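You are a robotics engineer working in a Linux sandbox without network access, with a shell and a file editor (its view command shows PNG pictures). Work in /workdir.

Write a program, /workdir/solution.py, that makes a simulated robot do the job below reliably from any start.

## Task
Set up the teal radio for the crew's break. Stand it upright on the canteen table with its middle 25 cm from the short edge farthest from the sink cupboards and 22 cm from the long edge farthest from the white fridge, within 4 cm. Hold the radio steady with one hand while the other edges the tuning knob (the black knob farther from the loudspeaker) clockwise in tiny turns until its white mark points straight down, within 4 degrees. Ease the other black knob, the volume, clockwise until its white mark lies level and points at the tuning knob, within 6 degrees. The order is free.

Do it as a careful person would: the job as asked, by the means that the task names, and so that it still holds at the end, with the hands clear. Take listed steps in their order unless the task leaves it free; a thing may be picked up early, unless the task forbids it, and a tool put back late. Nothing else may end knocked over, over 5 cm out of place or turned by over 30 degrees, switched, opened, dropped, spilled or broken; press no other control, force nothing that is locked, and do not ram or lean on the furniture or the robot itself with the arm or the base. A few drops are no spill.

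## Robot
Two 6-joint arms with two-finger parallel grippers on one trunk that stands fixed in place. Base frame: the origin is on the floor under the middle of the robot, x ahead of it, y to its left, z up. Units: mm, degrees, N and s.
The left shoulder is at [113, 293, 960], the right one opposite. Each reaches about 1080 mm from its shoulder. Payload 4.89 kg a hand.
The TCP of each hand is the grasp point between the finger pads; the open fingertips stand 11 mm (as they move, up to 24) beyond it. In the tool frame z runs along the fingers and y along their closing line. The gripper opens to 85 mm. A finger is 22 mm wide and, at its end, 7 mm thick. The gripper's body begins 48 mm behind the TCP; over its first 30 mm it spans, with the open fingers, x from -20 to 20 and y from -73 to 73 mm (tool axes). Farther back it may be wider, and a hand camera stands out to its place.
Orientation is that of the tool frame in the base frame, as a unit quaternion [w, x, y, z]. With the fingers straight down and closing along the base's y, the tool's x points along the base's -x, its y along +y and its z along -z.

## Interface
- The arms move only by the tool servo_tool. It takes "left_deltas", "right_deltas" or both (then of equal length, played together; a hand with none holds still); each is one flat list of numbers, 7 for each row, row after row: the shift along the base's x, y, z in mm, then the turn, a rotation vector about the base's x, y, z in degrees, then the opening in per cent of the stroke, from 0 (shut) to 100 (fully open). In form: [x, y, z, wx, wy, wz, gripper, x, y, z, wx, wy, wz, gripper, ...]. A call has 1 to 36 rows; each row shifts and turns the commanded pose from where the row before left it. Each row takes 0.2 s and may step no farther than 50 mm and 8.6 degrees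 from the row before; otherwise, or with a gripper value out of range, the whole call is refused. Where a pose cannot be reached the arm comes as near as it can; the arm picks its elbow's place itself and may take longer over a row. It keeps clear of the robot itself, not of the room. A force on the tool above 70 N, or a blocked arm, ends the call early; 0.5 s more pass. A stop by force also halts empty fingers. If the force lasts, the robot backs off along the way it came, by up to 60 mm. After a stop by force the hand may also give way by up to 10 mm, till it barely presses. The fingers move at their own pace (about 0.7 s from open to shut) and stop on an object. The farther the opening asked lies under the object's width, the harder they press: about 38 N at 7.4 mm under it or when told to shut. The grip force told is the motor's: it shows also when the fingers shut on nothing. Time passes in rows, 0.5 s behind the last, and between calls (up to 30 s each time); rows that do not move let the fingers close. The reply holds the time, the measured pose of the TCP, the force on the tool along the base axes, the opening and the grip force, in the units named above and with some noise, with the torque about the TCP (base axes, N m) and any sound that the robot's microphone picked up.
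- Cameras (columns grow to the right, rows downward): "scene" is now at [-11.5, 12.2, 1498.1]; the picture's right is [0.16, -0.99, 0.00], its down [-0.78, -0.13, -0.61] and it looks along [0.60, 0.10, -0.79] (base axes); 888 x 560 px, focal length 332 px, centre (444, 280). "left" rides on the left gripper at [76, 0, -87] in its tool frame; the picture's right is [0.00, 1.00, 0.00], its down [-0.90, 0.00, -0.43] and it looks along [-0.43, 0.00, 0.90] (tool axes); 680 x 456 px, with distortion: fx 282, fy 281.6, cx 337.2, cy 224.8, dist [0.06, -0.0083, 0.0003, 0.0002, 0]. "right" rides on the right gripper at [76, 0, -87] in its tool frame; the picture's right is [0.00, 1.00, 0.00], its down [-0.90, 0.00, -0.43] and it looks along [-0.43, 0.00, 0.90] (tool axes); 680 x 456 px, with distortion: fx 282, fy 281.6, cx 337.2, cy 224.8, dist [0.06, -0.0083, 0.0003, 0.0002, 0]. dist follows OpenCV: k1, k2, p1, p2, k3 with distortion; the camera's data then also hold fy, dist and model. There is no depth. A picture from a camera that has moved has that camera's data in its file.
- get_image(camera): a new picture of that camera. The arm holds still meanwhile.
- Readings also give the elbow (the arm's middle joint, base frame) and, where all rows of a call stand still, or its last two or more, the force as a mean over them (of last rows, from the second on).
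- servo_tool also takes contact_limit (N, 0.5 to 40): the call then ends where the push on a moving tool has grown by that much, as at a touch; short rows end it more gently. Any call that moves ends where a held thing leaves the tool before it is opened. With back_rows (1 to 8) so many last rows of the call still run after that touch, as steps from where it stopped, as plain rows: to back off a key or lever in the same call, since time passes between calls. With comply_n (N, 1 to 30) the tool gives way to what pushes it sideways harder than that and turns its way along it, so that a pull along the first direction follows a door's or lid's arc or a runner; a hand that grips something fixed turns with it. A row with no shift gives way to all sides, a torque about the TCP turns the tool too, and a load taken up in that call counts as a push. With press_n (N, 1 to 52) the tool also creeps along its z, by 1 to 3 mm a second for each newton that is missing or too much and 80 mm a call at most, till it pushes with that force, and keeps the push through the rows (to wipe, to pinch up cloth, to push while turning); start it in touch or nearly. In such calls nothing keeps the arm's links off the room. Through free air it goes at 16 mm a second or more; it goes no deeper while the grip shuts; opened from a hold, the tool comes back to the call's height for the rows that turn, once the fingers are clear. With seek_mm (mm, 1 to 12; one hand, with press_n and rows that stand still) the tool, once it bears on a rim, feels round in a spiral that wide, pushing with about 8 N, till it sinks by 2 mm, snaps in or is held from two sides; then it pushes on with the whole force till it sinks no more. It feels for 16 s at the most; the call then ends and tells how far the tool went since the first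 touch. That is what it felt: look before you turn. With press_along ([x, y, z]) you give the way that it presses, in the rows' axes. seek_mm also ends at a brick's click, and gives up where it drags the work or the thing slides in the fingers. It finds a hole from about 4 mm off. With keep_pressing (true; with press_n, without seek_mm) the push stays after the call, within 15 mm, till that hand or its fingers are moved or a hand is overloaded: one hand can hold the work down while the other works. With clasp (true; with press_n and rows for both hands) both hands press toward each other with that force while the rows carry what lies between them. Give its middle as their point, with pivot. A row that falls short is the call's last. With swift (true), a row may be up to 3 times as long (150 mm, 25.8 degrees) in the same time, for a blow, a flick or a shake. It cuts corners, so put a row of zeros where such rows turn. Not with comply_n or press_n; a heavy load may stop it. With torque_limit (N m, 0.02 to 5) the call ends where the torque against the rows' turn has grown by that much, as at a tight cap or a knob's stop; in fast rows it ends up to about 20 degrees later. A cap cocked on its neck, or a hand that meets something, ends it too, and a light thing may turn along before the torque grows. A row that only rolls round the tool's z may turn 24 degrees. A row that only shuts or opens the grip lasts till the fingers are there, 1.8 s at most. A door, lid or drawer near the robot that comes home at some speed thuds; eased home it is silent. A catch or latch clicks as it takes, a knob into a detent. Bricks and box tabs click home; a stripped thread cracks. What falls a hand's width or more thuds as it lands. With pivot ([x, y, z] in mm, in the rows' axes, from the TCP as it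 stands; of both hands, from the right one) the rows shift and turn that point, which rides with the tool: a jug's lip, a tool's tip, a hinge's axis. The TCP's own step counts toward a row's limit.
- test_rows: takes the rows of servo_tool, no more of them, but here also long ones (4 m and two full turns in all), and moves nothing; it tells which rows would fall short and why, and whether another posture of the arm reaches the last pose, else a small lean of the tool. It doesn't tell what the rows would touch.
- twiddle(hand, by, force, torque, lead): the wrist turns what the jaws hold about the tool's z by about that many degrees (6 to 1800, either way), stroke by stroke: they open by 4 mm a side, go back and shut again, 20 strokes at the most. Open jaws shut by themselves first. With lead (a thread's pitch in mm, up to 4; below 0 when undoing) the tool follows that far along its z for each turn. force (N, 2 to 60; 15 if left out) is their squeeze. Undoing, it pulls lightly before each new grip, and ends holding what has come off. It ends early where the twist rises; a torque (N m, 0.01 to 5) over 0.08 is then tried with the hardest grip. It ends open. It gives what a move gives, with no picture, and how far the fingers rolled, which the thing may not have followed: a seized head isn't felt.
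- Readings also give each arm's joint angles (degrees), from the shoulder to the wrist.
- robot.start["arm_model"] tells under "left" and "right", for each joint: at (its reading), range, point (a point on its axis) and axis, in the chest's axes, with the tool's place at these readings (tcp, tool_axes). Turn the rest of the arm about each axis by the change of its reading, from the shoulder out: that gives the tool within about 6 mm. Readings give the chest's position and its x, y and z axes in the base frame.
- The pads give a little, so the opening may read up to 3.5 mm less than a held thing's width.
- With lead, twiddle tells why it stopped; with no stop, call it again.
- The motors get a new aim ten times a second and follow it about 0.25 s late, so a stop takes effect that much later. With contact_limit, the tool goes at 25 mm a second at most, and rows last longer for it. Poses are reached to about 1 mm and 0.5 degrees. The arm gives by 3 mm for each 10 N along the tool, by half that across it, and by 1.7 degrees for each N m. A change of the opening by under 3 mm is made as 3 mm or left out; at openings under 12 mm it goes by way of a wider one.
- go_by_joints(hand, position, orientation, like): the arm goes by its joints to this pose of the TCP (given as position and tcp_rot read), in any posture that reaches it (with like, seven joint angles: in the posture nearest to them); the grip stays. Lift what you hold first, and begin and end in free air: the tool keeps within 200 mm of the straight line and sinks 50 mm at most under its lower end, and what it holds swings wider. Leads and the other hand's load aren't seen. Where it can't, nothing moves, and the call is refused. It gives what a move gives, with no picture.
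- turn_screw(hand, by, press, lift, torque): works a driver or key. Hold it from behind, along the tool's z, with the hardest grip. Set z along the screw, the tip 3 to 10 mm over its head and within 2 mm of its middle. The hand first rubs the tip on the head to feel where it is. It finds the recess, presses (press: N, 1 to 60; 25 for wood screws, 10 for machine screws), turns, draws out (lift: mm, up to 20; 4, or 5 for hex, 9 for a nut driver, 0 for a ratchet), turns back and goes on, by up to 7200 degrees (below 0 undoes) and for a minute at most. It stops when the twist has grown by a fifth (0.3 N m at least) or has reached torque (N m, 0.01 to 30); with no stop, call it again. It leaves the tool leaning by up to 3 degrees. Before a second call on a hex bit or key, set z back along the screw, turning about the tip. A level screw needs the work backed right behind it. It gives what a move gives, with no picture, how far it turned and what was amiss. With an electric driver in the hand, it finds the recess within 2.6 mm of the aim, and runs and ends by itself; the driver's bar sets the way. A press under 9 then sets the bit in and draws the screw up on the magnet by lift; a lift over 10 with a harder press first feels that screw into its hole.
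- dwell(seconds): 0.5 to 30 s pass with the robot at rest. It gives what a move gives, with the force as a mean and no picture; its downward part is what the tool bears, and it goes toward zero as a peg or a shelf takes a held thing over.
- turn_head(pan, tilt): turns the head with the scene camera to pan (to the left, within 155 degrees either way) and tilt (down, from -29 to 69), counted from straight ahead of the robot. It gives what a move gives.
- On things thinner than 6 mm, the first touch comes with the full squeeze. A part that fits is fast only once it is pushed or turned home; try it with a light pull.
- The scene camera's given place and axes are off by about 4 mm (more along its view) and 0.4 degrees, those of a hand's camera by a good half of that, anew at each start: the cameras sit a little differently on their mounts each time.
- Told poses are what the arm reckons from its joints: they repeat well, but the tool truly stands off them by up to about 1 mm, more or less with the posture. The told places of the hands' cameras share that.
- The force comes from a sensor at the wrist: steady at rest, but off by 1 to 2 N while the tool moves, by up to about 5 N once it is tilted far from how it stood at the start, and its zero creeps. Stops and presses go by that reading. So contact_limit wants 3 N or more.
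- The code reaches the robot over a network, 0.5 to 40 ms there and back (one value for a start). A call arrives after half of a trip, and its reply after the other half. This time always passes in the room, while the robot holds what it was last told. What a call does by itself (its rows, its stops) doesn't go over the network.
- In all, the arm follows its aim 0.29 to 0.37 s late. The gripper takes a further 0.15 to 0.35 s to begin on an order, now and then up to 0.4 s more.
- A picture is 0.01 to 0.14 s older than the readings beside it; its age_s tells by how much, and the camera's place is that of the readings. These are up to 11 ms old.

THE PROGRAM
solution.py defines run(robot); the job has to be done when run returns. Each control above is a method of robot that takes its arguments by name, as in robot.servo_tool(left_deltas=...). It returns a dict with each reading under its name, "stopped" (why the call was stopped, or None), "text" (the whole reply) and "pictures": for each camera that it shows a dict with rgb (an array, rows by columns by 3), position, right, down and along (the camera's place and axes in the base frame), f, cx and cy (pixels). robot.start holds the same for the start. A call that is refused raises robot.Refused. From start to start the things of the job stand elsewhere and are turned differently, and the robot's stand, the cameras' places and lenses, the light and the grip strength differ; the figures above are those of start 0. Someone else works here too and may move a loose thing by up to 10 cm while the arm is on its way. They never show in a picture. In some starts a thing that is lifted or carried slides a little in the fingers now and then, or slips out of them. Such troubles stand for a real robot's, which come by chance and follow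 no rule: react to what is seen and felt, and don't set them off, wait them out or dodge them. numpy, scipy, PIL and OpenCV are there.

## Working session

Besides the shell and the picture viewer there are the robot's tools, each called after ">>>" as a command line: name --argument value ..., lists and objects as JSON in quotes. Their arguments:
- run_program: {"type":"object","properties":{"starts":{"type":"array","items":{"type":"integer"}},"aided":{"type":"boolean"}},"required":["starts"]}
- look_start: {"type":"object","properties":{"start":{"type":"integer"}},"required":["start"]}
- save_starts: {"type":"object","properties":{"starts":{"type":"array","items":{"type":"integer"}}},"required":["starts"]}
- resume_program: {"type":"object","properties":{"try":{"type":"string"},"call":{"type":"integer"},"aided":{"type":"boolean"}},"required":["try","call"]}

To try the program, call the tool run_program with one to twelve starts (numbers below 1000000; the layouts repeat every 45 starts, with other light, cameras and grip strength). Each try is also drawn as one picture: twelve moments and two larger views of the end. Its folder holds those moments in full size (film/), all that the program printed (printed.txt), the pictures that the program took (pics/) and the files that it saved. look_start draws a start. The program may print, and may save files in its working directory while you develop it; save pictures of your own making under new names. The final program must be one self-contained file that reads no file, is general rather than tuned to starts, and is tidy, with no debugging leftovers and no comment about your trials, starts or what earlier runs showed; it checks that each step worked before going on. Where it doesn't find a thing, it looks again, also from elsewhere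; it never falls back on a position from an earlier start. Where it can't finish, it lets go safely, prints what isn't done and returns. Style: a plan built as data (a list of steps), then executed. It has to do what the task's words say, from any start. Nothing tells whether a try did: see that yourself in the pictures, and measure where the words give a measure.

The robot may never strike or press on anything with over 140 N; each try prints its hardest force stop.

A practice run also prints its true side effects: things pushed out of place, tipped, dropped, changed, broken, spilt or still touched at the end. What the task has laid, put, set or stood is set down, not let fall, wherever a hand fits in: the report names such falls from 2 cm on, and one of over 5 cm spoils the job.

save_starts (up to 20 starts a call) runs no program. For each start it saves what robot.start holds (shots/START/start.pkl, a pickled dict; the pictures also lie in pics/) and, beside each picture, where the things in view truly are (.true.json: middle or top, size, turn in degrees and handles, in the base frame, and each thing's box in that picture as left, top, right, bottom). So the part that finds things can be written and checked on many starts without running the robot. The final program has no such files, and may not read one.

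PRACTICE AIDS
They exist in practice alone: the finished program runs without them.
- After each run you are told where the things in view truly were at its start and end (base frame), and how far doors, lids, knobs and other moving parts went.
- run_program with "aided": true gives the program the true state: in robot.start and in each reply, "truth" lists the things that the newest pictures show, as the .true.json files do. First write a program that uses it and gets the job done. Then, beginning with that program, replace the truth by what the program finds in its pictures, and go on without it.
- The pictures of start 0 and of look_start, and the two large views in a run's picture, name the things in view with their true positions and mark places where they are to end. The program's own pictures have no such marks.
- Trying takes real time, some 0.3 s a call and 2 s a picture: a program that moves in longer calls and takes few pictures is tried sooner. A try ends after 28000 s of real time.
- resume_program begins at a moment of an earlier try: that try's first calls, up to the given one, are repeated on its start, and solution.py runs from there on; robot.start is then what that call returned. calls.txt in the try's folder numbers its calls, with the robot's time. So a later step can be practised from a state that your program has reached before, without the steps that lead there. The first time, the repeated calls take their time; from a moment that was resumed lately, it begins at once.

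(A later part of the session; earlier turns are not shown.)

```bash
cd /workdir/dev; sed -n 320,350p p1_base.py; cat p3_table.py p4_knobs.py p5_plan.py
```

```text
    def __init__(self, camera, picture, balls):
        self.camera = camera
        self.position = np.array(picture["position"], float)
        self.axes = np.array([picture["right"], picture["down"], picture["along"]], float)
        self.focal = np.array([picture["f"], picture.get("fy", picture["f"])])
        self.middle = np.array([picture["cx"], picture["cy"]])
        rgb = np.asarray(picture["rgb"], np.float32)
        self.shape = rgb.shape[:2]
        self.slack = 1.2 if "dist" in picture else 3.0      # pixels by which the camera's data may be off
        if "dist" in picture:
            lens = np.array([[self.focal[0], 0, self.middle[0]], [0, self.focal[1], self.middle[1]], [0, 0, 1]])
            maps = cv2.initUndistortRectifyMap(lens, np.array(picture["dist"], float), None, lens,
                                               self.shape[::-1], cv2.CV_32FC1)
            rgb = cv2.remap(rgb, *maps, cv2.INTER_LINEAR)
            self.open = cv2.remap(np.ones(self.shape, np.float32), *maps, cv2.INTER_LINEAR) > 0.99
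        else:
            self.open = np.ones(self.shape, bool)
        self.open &= ~self._behind(*balls)
        self.rgb = rgb / self._cast(rgb)
        self.teal = self._teal()

    def _behind(self, centres, radii):
        """The pixels that the robot's own arms may cover."""
        rays = self.rays(stride=2)
        covered = np.zeros(rays.shape[:2], np.uint8)
        for offset, radius in zip(centres - self.position, radii):
            away = np.linalg.norm(offset)
            if away > radius + 12:
                covered |= rays @ offset.astype(np.float32) > np.sqrt(away ** 2 - (radius + 2) ** 2)
        return cv2.resize(covered, self.shape[::-1], interpolation=cv2.INTER_NEAREST) > 0


# ---------------------------------------------------------------- the table and the room

@dataclass(frozen=True)
class Table:
    """The table top. Its own x runs along its length and y across, from the middle of the top."""
    x: float
    y: float
    yaw: float
    length: float
    width: float
    z: float

    @property
    def half(self):
        return np.array([self.length, self.width]) / 2

    def point(self, local):
        return np.array([self.x, self.y, self.z]) + local @ turn(UP, self.yaw).T

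    def local(self, points):
        return (points - [self.x, self.y, self.z]) @ turn(UP, self.yaw)

    def inside(self, points):
        """How far points lie within the top's rim, seen from above."""
        return -box_distance(self.local(points)[..., :2], self.half)

    def covers(self, view, margin=0.0):
        """The pixels that look at the top, with a margin in mm."""
        rays = view.rays()
        return self.inside(view.position + rays * (self.z - view.position[2]) / np.minimum(rays[..., 2:], -1e-3)) > -margin


def guess_table(sights, length=1100.0, width=650.0, cell=8.0):
    """The rectangle of about a canteen table's size, round the radio, that is calmest within and best edged."""
    reach = np.arange(-length - 60, length + 60, cell)
    plane = grid(reach, reach, [0.0])[:, :, 0].astype(np.float32)
    layers = [np.dstack([view.shade().mean(-1), np.clip((1.8 - cv2.blur(view.rough(), (5, 5))) / 0.6, 0, 1),
                         view.open & ~radio.covers(view, 5.0)]) for view, radio in sights]
    radio = sights[-1][1]
    best_score, best = 0.0, None
    for yaw in np.arange(0.0, 90.0, 2.0):
        edges, calm = np.zeros((2,) + plane.shape[:2], np.float32), 0.0
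        for (view, _), layer in zip(sights, layers):
            shade, still, shown = cv2.split(view.sample(layer, radio.foot + plane @ turn(UP, yaw).T))
            shown = cv2.erode((shown > 0.99).astype(np.uint8), np.ones((5, 5), np.uint8))
            calm += shown * (still - 0.3)
            for axis, (along, across) in enumerate((((9, 1), (3, 1)), ((1, 9), (1, 3)))):
                slope = np.abs(cv2.Sobel(cv2.blur(shade, along), cv2.CV_32F, axis, 1 - axis, ksize=1))
                edges[axis] += shown * (cv2.dilate(np.minimum(slope / 0.14, 1) ** 2, np.ones(across, np.uint8)) - 0.3)
        for extra, size in ((0.0, (length, width)), (90.0, (width, length))):
            rows, columns = (int(side / cell / 2) for side in size)
            ends = cv2.dilate(cv2.boxFilter(edges[0], -1, (2 * columns, 1), normalize=False), np.ones((3, 1), np.uint8))
            sides = cv2.dilate(cv2.boxFilter(edges[1], -1, (1, 2 * rows), normalize=False), np.ones((1, 3), np.uint8))
            score = np.roll(ends, rows, 0) + np.roll(ends, -rows, 0) + np.roll(sides, columns, 1) + np.roll(sides, -columns, 1)
            score += 8 * (rows + columns) * cv2.blur(calm, (2 * columns, 2 * rows))
            score[(np.abs(plane[..., :2]) > np.array(size) / 2).any(-1)] = 0
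            if score.max() > best_score:
                best_score = score.max()
                middle = radio.foot + turn(UP, yaw) @ plane[np.unravel_index(score.argmax(), score.shape)]
                best = Table(middle[0], middle[1], yaw + extra, length, width, radio.z)
    return best


def rim_points(table, view, radio, reach):
    """Where the top's even shade first ends, going outward: rows of (axis, sign, column, row)."""
    layer = np.dstack([view.shade(), view.open & ~radio.covers(view, 5.0)])
    steps = np.arange(-reach, reach + 0.1, 1.0)
    found = []
    for axis, sign in itertools.product((0, 1), (-1, 1)):
        for stop in np.arange(-table.half[1 - axis] + 50, table.half[1 - axis] - 40, 60.0):
            patch = grid(sign * (table.half[axis] + steps), stop + np.arange(-28.0, 29.0, 4.0), [0.0])[:, :, 0]
            points = table.point(patch[..., [axis, 1 - axis, 2]])
            seen = view.sample(layer, points)
            if seen[..., 3].min() < 0.99:
                continue
            slope = np.linalg.norm(ndimage.gaussian_filter1d(seen[..., :3].mean(1), 1.5, axis=0, order=1), axis=1)
            peaks = np.flatnonzero((slope[1:-1] >= slope[:-2]) & (slope[1:-1] > slope[2:])
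                                   & (slope[1:-1] > max(0.008, 0.35 * slope.max())))
            if len(peaks):
                found.append([axis, sign, *view.project(points[peaks[0] + 1].mean(0))])
    return np.array(found).reshape(-1, 4)


def fit_table(guess, sights):
    """Lays the rectangle on the top's rim. Returns it with the number of rim points on its -x, +x, -y and +y side."""
    table, views = guess, [view for view, _ in sights]
    values = first = np.array([guess.x, guess.y, guess.yaw, guess.length, guess.width])
    for reach in (40.0, 25.0, 20.0):
        rims = [rim_points(table, view, radio, reach) for view, radio in sights]
        axes, signs = np.vstack(rims)[:, :2].astype(int).T
        points = [view.on_plane(rim[:, 2:], guess.z * UP, UP) for view, rim in zip(views, rims)]
        blur = np.concatenate([np.sum((part - view.position) ** 2, 1) / (view.position[2] - guess.z)
                               * view.slack / view.focal[0] for view, part in zip(views, points)]) + 2.0
        points = np.vstack(points)

        def misfits(values):
            trial = Table(*values, guess.z)
            return (signs * trial.local(points)[np.arange(len(points)), axes] - trial.half[axes]) / blur

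        def cost(values):
            return np.append(tamed(2 * misfits(values)), (values - first) / 30.0)

        values = optimize.least_squares(cost, values).x
        table = Table(*values, guess.z)
    return table, np.bincount((2 * axes + (signs > 0))[np.abs(misfits(values)) < 1.5], minlength=4)


def white_fronts(views, table):
    """How surely white furniture stands off the table's -x, +x, -y and +y side, from 0 to 1.

    White is what a camera shows colourless, unmottled and about as bright as the table top or brighter.
    """
    top = table.point(grid(np.linspace(-0.9, 0.9, 20), np.linspace(-0.9, 0.9, 12), [0.0]) * [*table.half, 0])
    tops = {view.camera: [] for view in views}
    for view in views:
        tops[view.camera].extend(view.sample(view.grey(), top)[view.shows(top)])
    reach = np.arange(-2400.0, 2401.0, 50.0)
    places = grid(reach, reach, np.arange(250.0, 800.0, 70.0) - table.z)
    points = table.point(places)
    white, shown = np.zeros((2,) + places.shape[:2])
    for view in views:
        rgb = np.clip(view.rgb * 200 / np.median(tops[view.camera] or [160.0]), 0, 255)
        rgb = cv2.medianBlur(rgb.astype(np.uint8), 7)
        grey = cv2.cvtColor(rgb, cv2.COLOR_RGB2GRAY)
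        even = cv2.medianBlur(cv2.absdiff(grey, cv2.medianBlur(grey, 21)), 21) <= 1
        pale = np.clip((grey - 160.0) / 24, 0, 1) * (np.ptp(rgb, axis=-1) < 0.15 * grey) * even
        sees = view.shows(points) & (view.sample(table.covers(view, 20.0), points) < 0.5)
        white += np.sum(sees * view.sample(pale, points), -1)
        shown += sees.sum(-1)
    share = ndimage.uniform_filter(white, 5) / np.maximum(ndimage.uniform_filter(shown, 5), 0.7 * places.shape[2])
    plan = places[:, :, 0, :2]
    beyond = np.abs(plan) - table.half
    return np.array([share[(sign * plan[..., axis] > 0) & (beyond[..., axis] > 500)
                           & (beyond[..., 1 - axis] < beyond[..., axis] / 2)].max()
                     for axis, sign in itertools.product((0, 1), (-1, 1))])


def bare_top(view, table, radio):
    """The pixels that show the bare table top, shaded or not."""
    top = table.covers(view, -6.0) & view.open & ~radio.covers(view, 3.0)
    calm = top & (view.rough() < 1.5)
    if calm.sum() < 300:
        return np.zeros(view.shape, bool)
    fine, coarse = (cv2.GaussianBlur(view.shade(), (0, 0), sigma) for sigma in (1.0, 2.0))
    shade = coarse.mean(-1)
    tint = coarse - shade[..., None]
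    detail = np.abs(fine.mean(-1) - shade)
    level = np.percentile(shade[calm], 75)
    thing = (np.abs(tint - np.median(tint[calm], 0)).max(-1) > 0.07) | (shade > level + 0.12) | (shade < level - 0.9)
    thing |= detail > max(0.012, 8 * np.median(detail[calm]))
    bare = top & ~(cv2.morphologyEx(thing.astype(np.uint8), cv2.MORPH_CLOSE, np.ones((7, 7), np.uint8)) > 0)
    labels = ndimage.label(bare)[0]
    sizes = np.bincount(labels[bare], minlength=labels.max() + 1)
    return bare & (sizes[labels] > 0.08 * sizes.max())


class Things:
    """The room that the other things on the table take up."""

    CELL, TALLEST = 10.0, 320.0

    def __init__(self, table, sights):
        """sights: views, each with the radio as it stood then. What a camera sees bare top through is free."""
        self.table = table
        reach = table.half + 120
        cells = grid(*(np.arange(-side, side, self.CELL) for side in reach), np.arange(0.0, self.TALLEST + 100, self.CELL))
        self.corner = cells[0, 0, 0]
        taken = cells[..., 2] < self._heights(table.point(cells), sights)[..., None]
        self.field = (ndimage.distance_transform_edt(~taken) - ndimage.distance_transform_edt(taken)) * self.CELL
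        if not taken.any():
            self.field[:] = 1e3

    def _heights(self, points, sights):
        free = np.zeros(points.shape[:-1], bool)
        ground = points[:, :, 0]
        bare_votes, thing_votes = np.zeros((2,) + ground.shape[:-1])
        for view, radio in sights:
            bare = view.sample(bare_top(view, self.table, radio), points) > 0.5
            shown = view.sample(view.open & ~radio.covers(view, 8.0), ground) > 0.99
            free |= bare
            bare_votes += bare[..., 0] + 10.0 * (radio.distance(ground) < 12)
            thing_votes += shown & ~bare[..., 0] & (radio.distance(ground) > 35)      # nearer, it may be its shadow
        on_top = self.table.inside(ground) > 12
        feet = ndimage.binary_opening((thing_votes > 3 * bare_votes + 1) & on_top, np.ones((2, 2)))
        feet = ndimage.binary_dilation(feet, iterations=6, mask=(bare_votes == 0) & on_top)     # and what is hidden of them
        above = ndimage.binary_opening(free, np.ones((1, 1, 6)))
        return feet * np.where(above.any(-1), above.argmax(-1) * self.CELL, self.TALLEST).clip(20, self.TALLEST)

    def distance(self, points):
        cells = np.moveaxis((self.table.local(points) - self.corner) / self.CELL, -1, 0)
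        return ndimage.map_coordinates(self.field, cells, order=1, mode="nearest")


# ---------------------------------------------------------------- the knobs

KNOB_RADIUS, FACE_RADIUS, KNOB_LENGTH = 13.5, 12.5, 16.0       # at the radio's scale 1


def spot_knobs(view, radio):
    """The middles of the faces of the two round black things on the radio's front, the one
    farther from the loudspeaker first; or None."""
    face = grid(np.arange(-126.0, 127.0), [-Radio.HALF[1] - KNOB_LENGTH / 2], np.arange(22.0, 146.0))[:, 0]
    colour = view.sample(view.colour(), radio.point(face))
    dark = (colour < 0.45 * np.percentile(colour, 85)) & view.shows(radio.point(face))
    dark = cv2.morphologyEx(dark.astype(np.uint8), cv2.MORPH_OPEN, cv2.getStructuringElement(cv2.MORPH_ELLIPSE, (15, 15)))
    labels, count = ndimage.label(dark)
    patches = sorted((face[labels == i + 1] for i in range(count)), key=len)
    spots = [patch.mean(0) for patch in patches
             if np.all(np.abs(np.ptp(patch, axis=0)[::2] / (2 * KNOB_RADIUS) - [1.05, 1.15]) < [0.3, 0.4])]
    if len(spots) != 2 or len(patches[-1]) < 4000:
        return None
    spots.sort(key=lambda spot: -np.linalg.norm(spot - patches[-1].mean(0)))
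    return [radio.point(spot - [0, KNOB_LENGTH / 2, 0]) for spot in spots]


def fit_knob(guess, views, radio):
    """Lays a knob's outline on its edge against the teal, seen from several places. Returns its face's middle."""
    spokes = heading(np.arange(0.0, 360.0, 10.0))[:, :2] @ [UP, radio.axes[:, 0]]

    def score(middles):
        total = 0.0
        for view in views:
            facing = spokes @ (view.position - guess) > KNOB_RADIUS      # there the knob's root makes the outline
            rim = np.where(facing[:, None], KNOB_RADIUS * spokes - KNOB_LENGTH * radio.front, FACE_RADIUS * spokes)
            points = radio.scale * rim[:, None] + spokes[:, None] * [[-1.0], [1.0]]
            rises = np.diff(view.sample(view.colour(), middles[:, None, None] + points))
            total += np.tanh(rises / 25).mean((1, 2))
        return total

    return search(score, guess, [9.0] * 3, [1.6] * 3)


def read_mark(view, knob, radio):
    """Where a knob's white mark points, clockwise from straight up; or None."""
    white = np.log(cv2.GaussianBlur(view.rgb.min(-1), (0, 0), 0.6) + 20.0)
    bar = grid(np.linspace(5.0, 11.8, 12), [-1.0, 1.0])
    ends = grid([0.0], np.linspace(-0.8, 0.8, 3))[0]
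    inner = np.vstack([(bar * [1, 0.9]).reshape(-1, 2), ends + [5.0, 0], ends + [11.8, 0]])
    outer = np.vstack([(bar * [1, 2.1]).reshape(-1, 2), ends + [3.6, 0], ends + [13.2, 0]])
    pairs = np.stack([outer, inner], 1) @ [1, 1j]

    def score(trials):
        """How much lighter than its surround a bar is. A trial is its angle and the shift of the knob's middle."""
        angle, up, right = trials.T[..., None, None]
        spots = radio.scale * pairs * np.exp(1j * np.radians(angle)) + up + 1j * right
        points = knob + 2 * radio.front + spots.real[..., None] * UP + spots.imag[..., None] * radio.axes[:, 0]
        return np.diff(view.sample(white, points)).mean((1, 2))

    shifts = np.linspace(-3.0, 3.0, 9)
    trials = grid(np.arange(0.0, 360.0, 10.0), shifts, shifts).reshape(-1, 3)
    best = search(score, trials[score(trials).argmax()], [10.0, 1.6, 1.6], [3.0, 0.5, 0.5], [1.5, 0.25, 0.25])
    return best[0] % 360.0 if score(best[None])[0] > 0.2 else None


# ---------------------------------------------------------------- planning

HANDLE_GRIP = Radio.HANDLE + 5.0 * UP       # the TCP on the handle, in the radio's frame
HANDLE_OPENING = 44.0
HOVER = 170.0                               # how far from the handle a hand stops to look
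KNOB_STANDOFF = 75.0                        # the same for the knobs
OVER_THINGS = 330.0                         # from how far above that the knob hand comes down
STROKE_ROLL = 9.0                           # how far the knob hand may roll either way over the table
WORST_COST = 8.0                            # a plan that costs more comes too near something

# Ways to take the handle, as orientations in the radio's frame: either way round, and leaning
# along or about the bar to reach farther. Leaning costs.
_WAYS = np.array(list(itertools.product((0.0, 180.0), (0.0, -18.0, 18.0, 36.0), (0.0, -12.0, 12.0))))
GRASPS = (turn([1, 0, 0], _WAYS[:, 2]) @ turn(UP, _WAYS[:, 0]) @ tool_frame(np.array([1.0, 0, 0]), -UP)
          @ turn([0, 1, 0], _WAYS[:, 1]))
GRASP_COSTS = np.abs(_WAYS[:, 1]) / 90 + np.abs(_WAYS[:, 2]) / 40


@dataclass
class Carry:
    """A way to move the radio: the hand, its grasp, and the radio's stations as rows of (x, y, yaw)."""
    cost: float
    hand: Hand
    grasp: np.ndarray
    stations: np.ndarray


@dataclass
class Bench:
    """Where the radio stands while one hand holds it and the other turns its knobs."""
    cost: float
    radio: Radio
    holder: Hand
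    turner: Hand


def crowding(gap, wanted=40.0):
    """A cost that is 0 for the wanted gap or more and 1 for none."""
    return np.maximum(1 - gap / wanted, 0) ** 2


def gap_between(first, second):
    """The least gap between each pose of one arm's balls and any pose of the other's."""
    (centres, radii), (others, other_radii) = first, second
    distances = distance.cdist(centres.reshape(-1, 3), others.reshape(-1, 3))
    gaps = (distances.reshape(len(distances), -1, len(other_radii)) - other_radii).min((1, 2))
    return (gaps.reshape(centres.shape[:-1]) - radii).min(-1)


def track_through(stations, count=8):
    legs = [np.linspace(stations[..., i, :], stations[..., i + 1, :], count, endpoint=False, axis=-2)
            for i in range(stations.shape[-2] - 1)]
    return np.concatenate(legs + [stations[..., -1:, :]], -2)


def handle_poses(radio, track, grasp):
    """The tool's poses that hold the radio along a track of (x, y, yaw)."""
    positions = np.concatenate([track[..., :2], np.full_like(track[..., 2:], radio.point(HANDLE_GRIP)[2])], -1)
    return positions, turn(UP, track[..., 2]) @ grasp


def best_grasp(hand, radio, track, things, other=None):
    """The cheapest grasp with which a hand can come, take the radio along a track and leave: cost and grasp."""
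    positions, rotations = handle_poses(radio, np.vstack([track[[0, 0]], track, track[[-1, -1]]]), GRASPS[:, None])
    back = np.concatenate([[HOVER, HOVER / 2], np.zeros(len(track)), [HOVER / 2, HOVER]])
    joints = hand.build.solve(positions + 10 * UP - back[:, None] * rotations[..., 2], rotations)
    able = np.flatnonzero(np.isfinite(joints).all((1, 2)))
    if not len(able):
        return np.inf, None
    joints = joints[able]
    centres, radii = hand.build.bulk(joints, HANDLE_OPENING)
    roll = np.abs(np.unwrap(joints[..., 5], period=360.0)).max(1)
    costs = GRASP_COSTS[able] + 3 * crowding((things.distance(centres) - radii).min((1, 2)))
    costs += roll / 2000 + 10 * (roll > hand.build.limits[5, 1] - 10) + crowding(joints[..., 2].min(1), 40.0)
    if other is not None:
        costs += 3 * crowding(gap_between((centres[:, 2], radii), other))
    return costs.min(), GRASPS[able[costs.argmin()]]


def plan_carry(hands, radio, target, things):
    """The cheapest way to slide the radio, just off the table, past the other things to a pose; or None."""
    table = things.table
    spots = table.point(grid(*(np.arange(90 - half, half - 89, 40.0) for half in table.half), [0.0])).reshape(-1, 3)
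    spots = spots[np.linalg.norm(spots - (radio.foot + target.foot) / 2, axis=1) < 330]
    first, last = [radio.x, radio.y, radio.yaw], [target.x, target.y, radio.yaw + wrap(target.yaw - radio.yaw)]
    routes = np.array([[first, [x, y, first[2]], third, last] for x, y, _ in [target.foot, radio.foot, *spots]
                       for third in ([x, y, last[2]], [*last[:2], first[2]])])
    tracks = track_through(routes)
    rims = radio.scale * Radio.RIM @ np.swapaxes(turn(UP, tracks[..., 2]), -1, -2)
    rims += np.concatenate([tracks[..., :2], np.full_like(tracks[..., 2:], radio.z + 10)], -1)[..., None, :]
    gaps = things.distance(rims).min(-1)
    steps = np.linalg.norm(np.diff(rims, axis=1), axis=-1).mean(-1)
    costs = np.sum(steps * (0.1 + crowding(gaps, 60.0) + 0.2 * (table.inside(rims).min(-1) < 0))[:, 1:], 1) / 150
    costs += 4 * np.maximum(crowding(gaps.min(1), 25.0) - crowding(gaps[:, 0], 25.0), 0)
    best = Carry(WORST_COST, None, None, None)
    for hand in hands:
        able = np.isfinite(hand.build.solve(*handle_poses(radio, tracks[:, ::4], GRASPS[:, None, None]))).all((2, 3)).any(0)
        for i in np.flatnonzero(able)[np.argsort(costs[able])][:60]:
            if costs[i] < best.cost - 0.05:
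                cost, grasp = best_grasp(hand, radio, tracks[i], things)
                best = min(best, Carry(costs[i] + cost, hand, grasp, routes[i]), key=lambda carry: carry.cost)
    return best if best.hand else None


def knob_hand_poses(radio):
    """Poses that span the knob hand's work: above, before and at the knobs, rolled either way."""
    level = tool_frame(UP, -radio.front)
    offsets = [[0, -KNOB_STANDOFF, OVER_THINGS], [0, -KNOB_STANDOFF, OVER_THINGS / 2],
               [-30, -KNOB_STANDOFF, 0], [30, -KNOB_STANDOFF, 0], [-30, -10, 0], [30, -10, 0]]
    return radio.point(Radio.KNOBS + offsets), level @ turn(UP, STROKE_ROLL * np.array([0, 0, 0, 0, -1, 1]))


def rate_bench(holder, turner, radio, things):
    """What it costs to work on the radio in this pose, and the holder's grasp."""
    joints = turner.build.solve(*knob_hand_poses(radio), flip=-1.0)
    if not np.isfinite(joints).all():
        return np.inf, None
    centres, radii = turner.build.bulk(joints)
    cost, grasp = best_grasp(holder, radio, np.array([[radio.x, radio.y, radio.yaw]]), things, (centres, radii))
    cost += 3 * crowding((things.distance(centres) - radii).min()) + ((joints[-1, 4] + 90) / 70) ** 2
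    cost += crowding(joints[:, 2].min(), 40.0) + crowding(150 - joints[:, 2].max(), 15.0)
    return cost + 3 * crowding(things.distance(radio.point(Radio.RIM)).min(), 30.0), grasp


def plan_bench(hands, radio, goal, things):
    """The best place to work on the knobs: the goal if both hands can work there, else another spot; or None."""
    table = things.table
    spots = table.point(grid(*(np.arange(140 - half, half - 139, 40.0) for half in table.half), [0.0])).reshape(-1, 3)
    for places, worst in (([goal], WORST_COST / 2), (spots, WORST_COST)):
        benches = []
        for place, (holder, turner) in itertools.product(places, itertools.permutations(hands)):
            if np.linalg.norm((place - holder.build.base)[:2]) < 1000:
                for skew in np.arange(-45.0, 46.0, 15.0 if len(places) > 1 else 5.0):
                    pose = replace(radio, x=place[0], y=place[1], yaw=bearing(turner.build.base - place) + 90 + skew)
                    benches.append(Bench(rate_bench(holder, turner, pose, things)[0], pose, holder, turner))
        best = Bench(np.inf, None, None, None)
        for bench in sorted(benches, key=lambda bench: bench.cost)[:30]:
            carry = bench.cost < min(worst, best.cost - 0.5) and plan_carry(hands, radio, bench.radio, things)
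            if carry and bench.cost + carry.cost < best.cost:
                best = replace(bench, cost=bench.cost + carry.cost)
        if best.radio:
            return best
    return None
```

```bash
cd /workdir/dev; cat p6_job.py devfoot.py
```

```text
# ---------------------------------------------------------------- the steps

USUAL_TABLE_HEIGHT = 730.0      # only where the search for the radio begins
LIFT = 14.0                     # how high over the table the radio is carried
BAR = 12.0                      # the handle's thickness
KNOB_SEAT = 13.5                # the TCP's distance from the face of a knob that it grips
KNOB_PLAY, KNOB_PINCH = 7.0, 4.5        # the opening over a knob's width when loose, and under it when gripping


@dataclass(frozen=True)
class Setting:
    """What a knob is to be set to. Marks count clockwise from straight up, seen from the front."""
    knob: str
    toward: str             # "down", or the name of the knob that the mark is to point at
    tolerance: float
    stroke: float           # the most that one grip turns it


class Job:
    """What has been found out so far, and the steps. A step that didn't work raises Trouble."""

    def __init__(self, robot):
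        self.robot = robot
        self.readings = dict(robot.start)
        self.hands = [Hand(robot, self.readings, name) for name in ("left", "right")]
        self.sights = []            # wide views, each with the radio as it stood then
        self.radio = self.table = self.goal = self.things = self.bench = self.carrying = None
        self.knobs = {}
        self.knobs_set = False

    # ---- looking

    def picture(self, camera):
        reply = self.robot.get_image(camera=camera)
        self.readings.update(reply)
        balls = [np.concatenate(part) for part in zip(*(hand.bulk() for hand in self.hands))]
        view = View(camera, reply["pictures"][camera], balls)
        for hand in self.hands:
            if hand.name == camera:
                if hand.width > STROKE - 1 and len(hand.shades) < 6:
                    hand.shades.append(view.shade().mean(-1))
                    hand.camera_error = camera_error(view, hand.pose, np.mean(hand.shades, 0))
                view.position += hand.pose[1] @ hand.camera_error
        return view

    def head_view(self, pan, tilt):
        self.readings.update(self.robot.turn_head(pan=float(np.clip(pan, -150, 150)), tilt=tilt))
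        return self.picture("scene")

    def hand_views(self, target, reach=0.0):
        """A view of a point from each hand that can safely be turned on it."""
        views = []
        for hand in self.hands:
            posture = hand.aim(target, reach)
            if np.isfinite(posture).all() and self.gap_on_way(hand, [posture]) > 20:
                hand.travel(posture)
                views.append(self.picture(hand.name))
                hand.travel(PARKED)
        return views

    def keep(self, views):
        self.sights += [(view, self.radio) for view in views]

    def find_radio(self):
        known = self.radio
        height, scale = (known.z, known.scale) if known else (USUAL_TABLE_HEIGHT, 1.0)
        first_pan = bearing(known.foot) if known else self.readings["head pan, tilt"][0]
        for pan, reach in itertools.product(first_pan + np.array([0, -45, 45, -90, 90]), (0.0, 200.0)):
            views = [self.head_view(pan, 47)]
            guess = guess_radio(views, height, scale)
            views += self.hand_views(guess.foot if guess else 800 * heading(pan) + height * UP, reach)
            radio = find_radio(views, height, scale, measure=not known) if len(views) > 1 else None
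            if radio and front_evidence(radio, views) > 0.15:
                self.radio = radio
                self.keep(views)
                return
        raise Trouble("no upright teal radio is to be seen")

    def measure_radio(self):
        """Takes its size and height from all views of it where it stands now, if several cameras have seen it there."""
        views = [view for view, then in self.sights if self.stands_like(then, 15.0, 6.0) and view.shows(then.point(Radio.MIDDLE))]
        if len({view.camera for view in views}) > 1:
            measured, share = fit_radio(self.radio, views, measure=True)
            self.radio = measured if share > 0.75 else self.radio

    def find_table(self):
        """Finds the top, and which of its ends is the sink's and which side the fridge's."""
        for reach in (250.0, 120.0):
            self.keep(self.hand_views(self.radio.foot - 150 * heading(bearing(self.radio.foot)), reach))
            guess = guess_table(self.sights)
            self.table, support = fit_table(guess, self.sights) if guess else (None, np.zeros(4))
            if np.sort(support)[1] >= 6 and support.sum() >= 50:
                return
        raise Trouble("the table's edges are not to be seen")

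    def find_place(self):
        """Measures off the goal from the edges farthest from the sink cupboards and the fridge."""
        looks = [self.table.point(np.array([x, y, -280.0])) for x, y in ((1500, 0), (-1500, 0), (0, 1200), (0, -1200))]
        looks.sort(key=lambda look: abs(bearing(look)))
        while True:
            white = white_fronts([view for view, _ in self.sights], self.table).reshape(2, 2)
            leads = white[:, 1] - white[:, 0]
            if np.abs(leads).min() > (0.45 if looks else 0.15):
                break
            if not looks:
                raise Trouble("the sink cupboards and the fridge are not both to be seen")
            look = looks.pop(0)
            self.keep([self.head_view(bearing(look), 35)] + (self.hand_views(look) if look[0] > 0 else []))
        away = -np.sign(leads)
        insets = np.array([FROM_SHORT_EDGE, FROM_LONG_EDGE])
        for share in (0.6, 0.0):
            self.keep(self.hand_views(self.table.point(np.append(away * (self.table.half - share * insets), 0)), 200.0))
            self.table, support = fit_table(self.table, self.sights)
            if support.reshape(2, 2)[[0, 1], (away > 0).astype(int)].min() >= 8:
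                self.goal = self.table.point(np.append(away * (self.table.half - insets), 0))
                return
        raise Trouble("the edges to measure from are not to be seen")

    def map_things(self):
        self.things = Things(self.table, self.sights)

    def look_down(self, hand):
        """Finds the radio anew under a hand. Returns the view."""
        view = self.picture(hand.name)
        seen, share = fit_radio(self.radio, [view])
        if share < 0.7:
            seen = find_radio([view], self.radio.z, self.radio.scale)
        if seen is None:
            raise Trouble("the radio isn't under the hand")
        self.radio = replace(seen, yaw=self.radio.yaw + wrap(2 * (seen.yaw - self.radio.yaw)) / 2)
        return view

    def stands_like(self, pose, shift, angle):
        return np.linalg.norm((self.radio.foot - pose.foot)[:2]) < shift and abs(wrap(self.radio.yaw - pose.yaw)) < angle

    def off_goal(self):
        return np.linalg.norm((self.radio.foot - self.goal)[:2])

    # ---- moving through free air

    def gap_on_way(self, hand, postures):
        """How near an arm comes to the other one and to the table's things on its way through these postures."""
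        way = np.vstack([np.linspace(a, b, 16) for a, b in zip([hand.joints] + postures, postures)])
        centres, radii = hand.build.bulk(way, hand.width)
        other, = (other for other in self.hands if other is not hand)
        gap = gap_between((centres, radii), other.bulk()).min()
        if self.things:
            gap = min(gap, (self.things.distance(centres) - radii).min() + 25, (self.radio.distance(centres) - radii).min())
        return gap

    def move(self, hand, posture):
        """Takes a hand to a posture at once, or with the arm's swing first or last, whichever is clear."""
        if not np.isfinite(posture).all():
            raise Trouble(f"the {hand.name} hand doesn't reach")
        ways = [[posture], [np.append(posture[0], hand.joints[1:]), posture], [np.append(hand.joints[0], posture[1:]), posture]]
        gaps = [min(self.gap_on_way(hand, way), 40.0) for way in ways]
        if max(gaps) < min(0.0, self.gap_on_way(hand, [hand.joints]) - 5):
            raise Trouble(f"the {hand.name} arm has no clear way")
        for station in ways[np.argmax(gaps)]:
            hand.travel(station)

    def advance(self, hand, position, rotation, **options):
        """A move toward the work, which back_out will undo."""
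        hand.way_out.append(hand.pose)
        hand.go(position, rotation, **options)

    def back_out(self, hand):
        """Sets down what the hand carries, lets go, and goes back to free air by the way it came."""
        if self.carrying and self.carrying.hand is hand:
            self.set_down()
        loose = HANDLE_OPENING if hand.flip > 0 else 2 * KNOB_RADIUS * self.radio.scale + KNOB_PLAY
        if hand.asked < loose - 1:
            hand.grip(loose)
        while hand.way_out:
            hand.go(*hand.way_out[-1], step=15.0)
            hand.way_out.pop()

    def park(self, hands):
        for hand in sorted(hands, key=lambda hand: (hand.flip, -hand.joints[0])):
            self.back_out(hand)
            self.move(hand, PARKED if hand.flip > 0 else LEVELLED)
        for hand in hands:
            hand.travel(PARKED)
            if hand.asked < STROKE:
                hand.grip(STROKE)

    def raise_hands(self):
        for hand in self.hands:
            rise = hand.build.pose(PARKED)[0][2] - 90 - hand.pose[0][2]
            if rise > 0:
                hand.go(hand.pose[0] + rise * UP)
        self.park(self.hands)

    def stand_back(self):
        self.park(self.hands)

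    # ---- handling the radio

    def take(self, hand, grasp):
        """Shuts a hand on the handle, looking again on the way. Returns False if the radio has been moved."""
        def pose(back):
            rotation = self.radio.axes @ grasp
            return self.radio.point(HANDLE_GRIP) - back * rotation[:, 2], rotation

        expected = self.radio
        self.move(hand, hand.build.solve(*pose(HOVER)))
        self.keep([self.look_down(hand)])
        if not self.stands_like(expected, 15.0, 6.0):
            return False
        self.measure_radio()
        expected = self.radio
        hand.grip(HANDLE_OPENING)
        self.advance(hand, *pose(50.0), contact_limit=8)
        self.look_down(hand)
        if not self.stands_like(expected, 12.0, 4.0):
            self.back_out(hand)
            return False
        self.radio = expected
        hand.way_out.append(hand.pose)
        if hand.feel_along(*straight(hand.pose, pose(0.0), step=4.0), contact_limit=5):
            short = np.linalg.norm(hand.pose[0] - pose(0.0)[0])
            if short > 8:
                raise Trouble(f"the {hand.name} hand met something on its way to the handle")
            hand.go(*pose(short + 5.0))       # the fingertips touched the radio's top
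        hand.unloaded = hand.force
        hand.grip(0.0)
        self.check_hold(hand)
        return True

    def check_hold(self, hand):
        if not self.holds(hand):
            raise Trouble(f"the {hand.name} hand hasn't got the radio's handle")

    def holds(self, hand):
        return abs(hand.width - BAR) < 4.5 and hand.squeeze > 5

    def set_down(self):
        """Lowers the carried radio till the table bears it, and rights it if it has swung in the fingers."""
        way, self.carrying = self.carrying, None
        hand = way.hand
        position, rotation = hand.pose
        bar_height = self.radio.point(Radio.HANDLE)[2]
        if self.holds(hand) and hand.load > 3:
            lowest = np.append(position[:2], bar_height)
            hand.feel_along(*straight(hand.pose, (lowest, rotation), step=2.0), contact_limit=max(0.75 * hand.load, 4.0))
        for _ in range(4):
            position, rotation = hand.pose
            hand.way_out = [(position - HOVER * rotation[:, 2], rotation)]
            bar = position + rotation[:, 2] * (bar_height - position[2]) / rotation[2, 2]
            self.radio = replace(self.radio, x=bar[0], y=bar[1], yaw=bearing((rotation @ way.grasp.T)[:, 0]))
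            aside = feet_aside(self.picture(hand.name), self.radio) if self.holds(hand) else 0.0
            if abs(aside) < 20:
                break
            hand.go(position - np.clip(aside, -40, 40) * self.radio.front, step=4.0)

    def carry(self, way):
        """Carries the gripped radio along its way in short legs, sets it down and sees where it stands.

        It is set down early where it meets something or the hand no longer bears it.
        """
        hand, self.carrying = way.hand, way
        position, rotation = hand.pose
        stations = np.vstack([[*position[:2], way.stations[0, 2] + wrap(self.radio.yaw - way.stations[0, 2])],
                              way.stations[1:]])
        track = np.vstack([np.linspace(a, b, 2 + int(np.linalg.norm((b - a) / [5.0, 5.0, 3.0])))[1:]
                           for a, b in zip(stations, stations[1:])])
        positions, rotations = handle_poses(self.radio, track, way.grasp)
        positions[:, 2] = position[2] + LIFT
        hand.go(position + LIFT * UP, step=3.0)
        least = max(0.75 * hand.load, 3.0)
        for leg in np.array_split(np.arange(len(track)), np.ceil(len(track) / 8)):
            if hand.load < least or hand.feel_along(positions[leg], rotations[leg], contact_limit=5):
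                break
        self.back_out(hand)
        self.keep([self.look_down(hand)])

    def bring(self, targets, arrived):
        """Moves the radio to the cheapest of these poses, until it is seen to have arrived."""
        for _ in range(8):
            if arrived():
                return
            ways = [plan_carry(self.hands, self.radio, target, self.things) for target in targets]
            if not any(ways):
                raise Trouble("neither hand has a clear way to carry the radio")
            way = min(filter(None, ways), key=lambda way: way.cost)
            self.park([hand for hand in self.hands if hand is not way.hand])
            if self.take(way.hand, way.grasp):
                self.carry(way)
            self.map_things()
        if not arrived():
            raise Trouble("the radio doesn't stand where it was put")

    def bring_to_bench(self):
        self.bench = plan_bench(self.hands, self.radio, self.goal, self.things)
        if self.bench is None:
            raise Trouble("there is no free spot where both hands reach the radio")
        self.bring([self.bench.radio], lambda: self.stands_like(self.bench.radio, 12.0, 7.0))

    def bring_to_goal(self):
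        targets = [replace(self.radio, x=self.goal[0], y=self.goal[1], yaw=yaw) for yaw in np.arange(0.0, 360.0, 15.0)]
        self.bring(targets, lambda: self.off_goal() < PLACE_TOLERANCE / 2)

    def check_place(self):
        self.find_radio()
        if self.off_goal() > 0.6 * PLACE_TOLERANCE:
            raise Trouble(f"the radio stands {self.off_goal():.0f} mm from its place")

    def hold(self):
        """One hand takes the standing radio by its handle; the other is levelled before, in free air."""
        holder, turner = self.bench.holder, self.bench.turner
        self.park(self.hands)
        turner.travel(LEVELLED)
        cost, grasp = rate_bench(holder, turner, self.radio, self.things)
        if cost > WORST_COST:
            raise Trouble("the hands have no room at the radio")
        if not self.take(holder, grasp):
            raise Trouble("the radio has been moved")

    # ---- the knobs

    def level(self, roll=0.0):
        """The knob hand's orientation, rolled clockwise by an angle."""
        return tool_frame(UP, -self.radio.front) @ turn(UP, roll)

    def find_knobs(self):
        hand = self.bench.turner
        above, _, *stands = knob_hand_poses(self.radio)[0][:4]
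        self.move(hand, hand.build.solve(above, self.level(), flip=-1.0))
        self.advance(hand, np.mean(stands, 0) + 60 * UP, self.level())
        self.advance(hand, np.mean(stands, 0) + 10 * UP, self.level(), contact_limit=8)
        views, spots = [], None
        for stand in (stands[0], stands[1], np.mean(stands, 0) - 25 * self.radio.front):
            hand.go(stand + 10 * UP, self.level(), step=12.0)
            views.append(self.picture(hand.name))
            spots = spot_knobs(views[-1], self.radio) or spots
        if spots is None:
            raise Trouble("the two knobs are not to be seen")
        self.knobs = {name: fit_knob(spot, views, self.radio) for name, spot in zip(("tuning", "volume"), spots)}

    def still_to_turn(self, setting, view):
        """How far clockwise the picture shows a mark to be from its aim; below 0 if it is a little past it."""
        knob = self.knobs[setting.knob]
        mark = read_mark(view, knob, self.radio)
        if mark is None:
            raise Trouble(f"the {setting.knob} knob's mark is not to be seen")
        aim = 180.0 if setting.toward == "down" else 90.0 * np.sign((self.knobs[setting.toward] - knob) @ self.radio.axes[:, 0])
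        return (aim - mark + 30.0) % 360.0 - 30.0

    def set_knob(self, setting):
        """Grips, turns a little, lets go and looks, until the mark points as it should."""
        hand = self.bench.turner
        width = 2 * KNOB_RADIUS * self.radio.scale
        seat = self.knobs[setting.knob] + KNOB_SEAT * self.radio.front
        hand.grip(width + KNOB_PLAY)
        hand.go(seat + 30 * self.radio.front, self.level(), step=12.0)
        self.advance(hand, seat, self.level(), step=4.0, contact_limit=5)
        rest = self.still_to_turn(setting, self.picture(hand.name))
        for _ in range(6 + int(1.5 * abs(rest) / setting.stroke)):
            if -0.65 < rest / setting.tolerance < 0.35:
                break
            self.check_hold(self.bench.holder)
            hand.grip(width - KNOB_PINCH)
            if hand.squeeze < 2:
                raise Trouble(f"the fingers haven't got the {setting.knob} knob")
            hand.roll(np.clip(rest, -setting.stroke, setting.stroke))
            hand.grip(width + KNOB_PLAY)
            hand.go(seat, self.level())
            rest = self.still_to_turn(setting, self.picture(hand.name))
        else:
            raise Trouble(f"the {setting.knob} knob doesn't follow the fingers")
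        hand.go(*hand.way_out.pop(), step=6.0)

    def check_marks(self, *settings):
        hand = self.bench.turner
        hand.go(np.mean(list(self.knobs.values()), 0) + 50 * self.radio.front, self.level(), step=12.0)
        hand.grip(STROKE)
        view = self.picture(hand.name)
        for setting in settings:
            if abs(self.still_to_turn(setting, view)) > 0.75 * setting.tolerance:
                raise Trouble(f"the {setting.knob} knob's mark is off")
        self.knobs_set = True


# ---------------------------------------------------------------- the plan

@dataclass(frozen=True)
class Step:
    text: str
    action: Callable
    arguments: tuple = ()
    needed: Callable = lambda job: True


def place_unknown(job):
    return job.goal is None


def knobs_unset(job):
    return not job.knobs_set


TUNING = Setting("tuning", toward="down", tolerance=4.0, stroke=4.0)
VOLUME = Setting("volume", toward="tuning", tolerance=6.0, stroke=STROKE_ROLL)

PLAN = [
    Step("raise the hands out of the way", Job.raise_hands),
    Step("find the radio", Job.find_radio),
    Step("find the table's edges", Job.find_table, needed=place_unknown),
    Step("find the radio's place", Job.find_place, needed=place_unknown),
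    Step("see what else stands on the table", Job.map_things),
    Step("stand the radio where both hands reach it", Job.bring_to_bench, needed=knobs_unset),
    Step("hold the radio steady", Job.hold, needed=knobs_unset),
    Step("find the knobs", Job.find_knobs, needed=knobs_unset),
    Step("ease the volume knob round", Job.set_knob, (VOLUME,), knobs_unset),
    Step("edge the tuning knob round", Job.set_knob, (TUNING,), knobs_unset),
    Step("check both marks", Job.check_marks, (VOLUME, TUNING), knobs_unset),
    Step("let go of the radio", Job.stand_back),
    Step("stand the radio at its place", Job.bring_to_goal),
    Step("take the hands clear", Job.stand_back),
    Step("check the radio's place", Job.check_place),
]
TRIES = 4       # for each step. After a trouble the hands are taken clear and the plan is gone through anew.


def run(robot):
    job = Job(robot)
    failed = []
    while not failed or failed.count(failed[-1]) < TRIES:
        steps = [step for step in PLAN if step.needed(job)]
        try:
            while steps:
                steps[0].action(job, *steps[0].arguments)
                steps.pop(0)
            print("Done: the radio stands at its place with both knobs set.")
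            return
        except (Trouble, robot.Refused) as trouble:
            print(f"Couldn't {steps[0].text}: {trouble}")
            failed.append(steps[0])
        try:
            job.stand_back()
        except (Trouble, robot.Refused) as trouble:
            print(f"Couldn't take the hands clear: {trouble}")
    print("Not done: " + "; ".join(step.text for step in steps) + ".")


# ---- dev footer
import pickle, time, resource
_run = run
class _Spy:
    def __init__(s, r):
        s._r = r; s.start = r.start; s.Refused = r.Refused; s.log = []; s.th = {t['name']: t for t in r.start.get('truth', [])}; s.n = 0; s.step = ''; s.rd = dict(r.start)
    def __getattr__(s, name):
        def call(**kw):
            s.n += 1
            rep = getattr(s._r, name)(**kw); s.rd.update(rep)
            for t in rep.get('truth') or []: s.th[t['name']] = t
            if rep.get('stopped') and 'as much as was asked' not in rep['stopped']: _say('  call', s.n, rep['stopped'])
            if name == 'get_image':
                p = dict(rep['pictures'][kw['camera']]); p['rgb'] = cv2.imencode('.png', p['rgb'])[1]
                s.log.append((s.step, kw['camera'], p, {k: v for k, v in s.rd.items() if k not in ('pictures', 'text', 'truth', 'arm_model')}, dict(s.th), s.n))
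            else: _out.write(f'   {s.n} {name[:5]} {kw.get("contact_limit", "")} ' + ' '.join(f"{h[0]} {rep.get(h+'_position')} F{rep.get(h+'_wrist_force')} T{rep.get(h+'_torque')} w{rep.get(h+'_grip_width')} g{rep.get(h+'_gripper_force')}" for h in ('left', 'right') if h + '_deltas' in kw or kw.get('hand') == h or rep.get(h+'_gripper_force', 0) > 5) + (' STOP' if rep.get('stopped') else '') + f" t{rep.get('clock')} {[v for k, v in rep.items() if 'sound' in k or 'hear' in k]}\n")
            return rep
        return call
def _say(*a, loud=True):
    _out.write(' '.join(map(str, a)) + '\n')
    if loud: print(*a)
def run(robot):
    global _out, feet_aside
    _out = open('dev.txt', 'w', buffering=1); np.set_printoptions(precision=1, suppress=True)
    spy = _Spy(robot); t0 = time.time(); state = []
    def rerr(job):
        t = spy.th.get('radio'); r = job.radio
        if not (t and r): return str(r and (r.foot, round(r.yaw, 1), round(r.scale, 3)))
        return f"radio err {r.foot - [*t['centre'][:2], t['foot_top_z'][0]]} yaw {wrap(r.yaw - t['yaw']):.1f} sc {r.scale / t['size'][0] * 260:.3f}"
    def wrapped(step):
        def act(job, *a):
            spy.step = step.text
            try: step.action(job, *a)
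            finally:
                state.append((step.text, [None if x is None else tuple(vars(x).values()) for x in (job.radio, job.table)], job.goal, dict(job.knobs), [tuple(vars(r).values()) for v, r in job.sights], [v.position for v, r in job.sights]))
                extra = ''; T = spy.th.get('canteen table top'); n = step.action.__name__
                if n == 'find_place' and T and job.goal is not None: extra = f"goal err {(job.goal - T['top']) @ turn(UP, T['yaw']) + [T['size'][0] / 2 + 8 - 250, T['size'][1] / 2 + 8 - 220, 0]}"
                if n == 'find_knobs' and 'radio tuning knob' in spy.th: extra = ' '.join(str((k - spy.th[f'radio {m} knob']['pivot']) @ job.radio.axes + [0, 16, 0]) for m, k in job.knobs.items()) + f' cam {job.bench.turner.camera_error}'
                if n == 'bring_to_bench' and job.bench: extra = f'cost {job.bench.cost:.2f} holder {job.bench.holder.name}'
                _say(f'[{spy.n} {time.time() - t0:.0f}s {resource.getrusage(resource.RUSAGE_SELF).ru_maxrss >> 10}M] {n}', rerr(job), extra, loud=False)
        return replace(step, action=act)
    PLAN[:] = [wrapped(s) for s in PLAN]
    ld = Job.look_down
    def look(job, hand):
        v = ld(job, hand); _say('  look', rerr(job), loud=False); return v
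    Job.look_down = look
    stt = Job.still_to_turn
    def still(job, setting, view):
        r = stt(job, setting, view); _say(f'  {setting.knob} rest {r:.1f}', [spy.th.get(f'radio {m} knob', {}).get('now') for m in ('tuning', 'volume')], loud=False); return r
    Job.still_to_turn = still
    cr = Job.carry
    def carry(job, way):
        _say(f'  carry {way.cost:.2f} {way.hand.name}', _WAYS[np.abs(GRASPS - way.grasp).sum((1, 2)).argmin()], *way.stations.round(), rerr(job), loud=False); cr(job, way)
    Job.carry = carry
    fa = feet_aside
    def feet_aside(view, up):
        r = fa(view, up); t = spy.th.get('radio', {}); _say(f'  aside {r:.1f} tilt', t.get('tilt'), t.get('handles'), t.get('foot_top_z'), loud=False); return r
    try: _run(spy)
    finally:
        _out.close(); pickle.dump(({k: v for k, v in robot.start.items() if k != 'pictures'}, spy.log, state), open('log.pkl', 'wb'))
```

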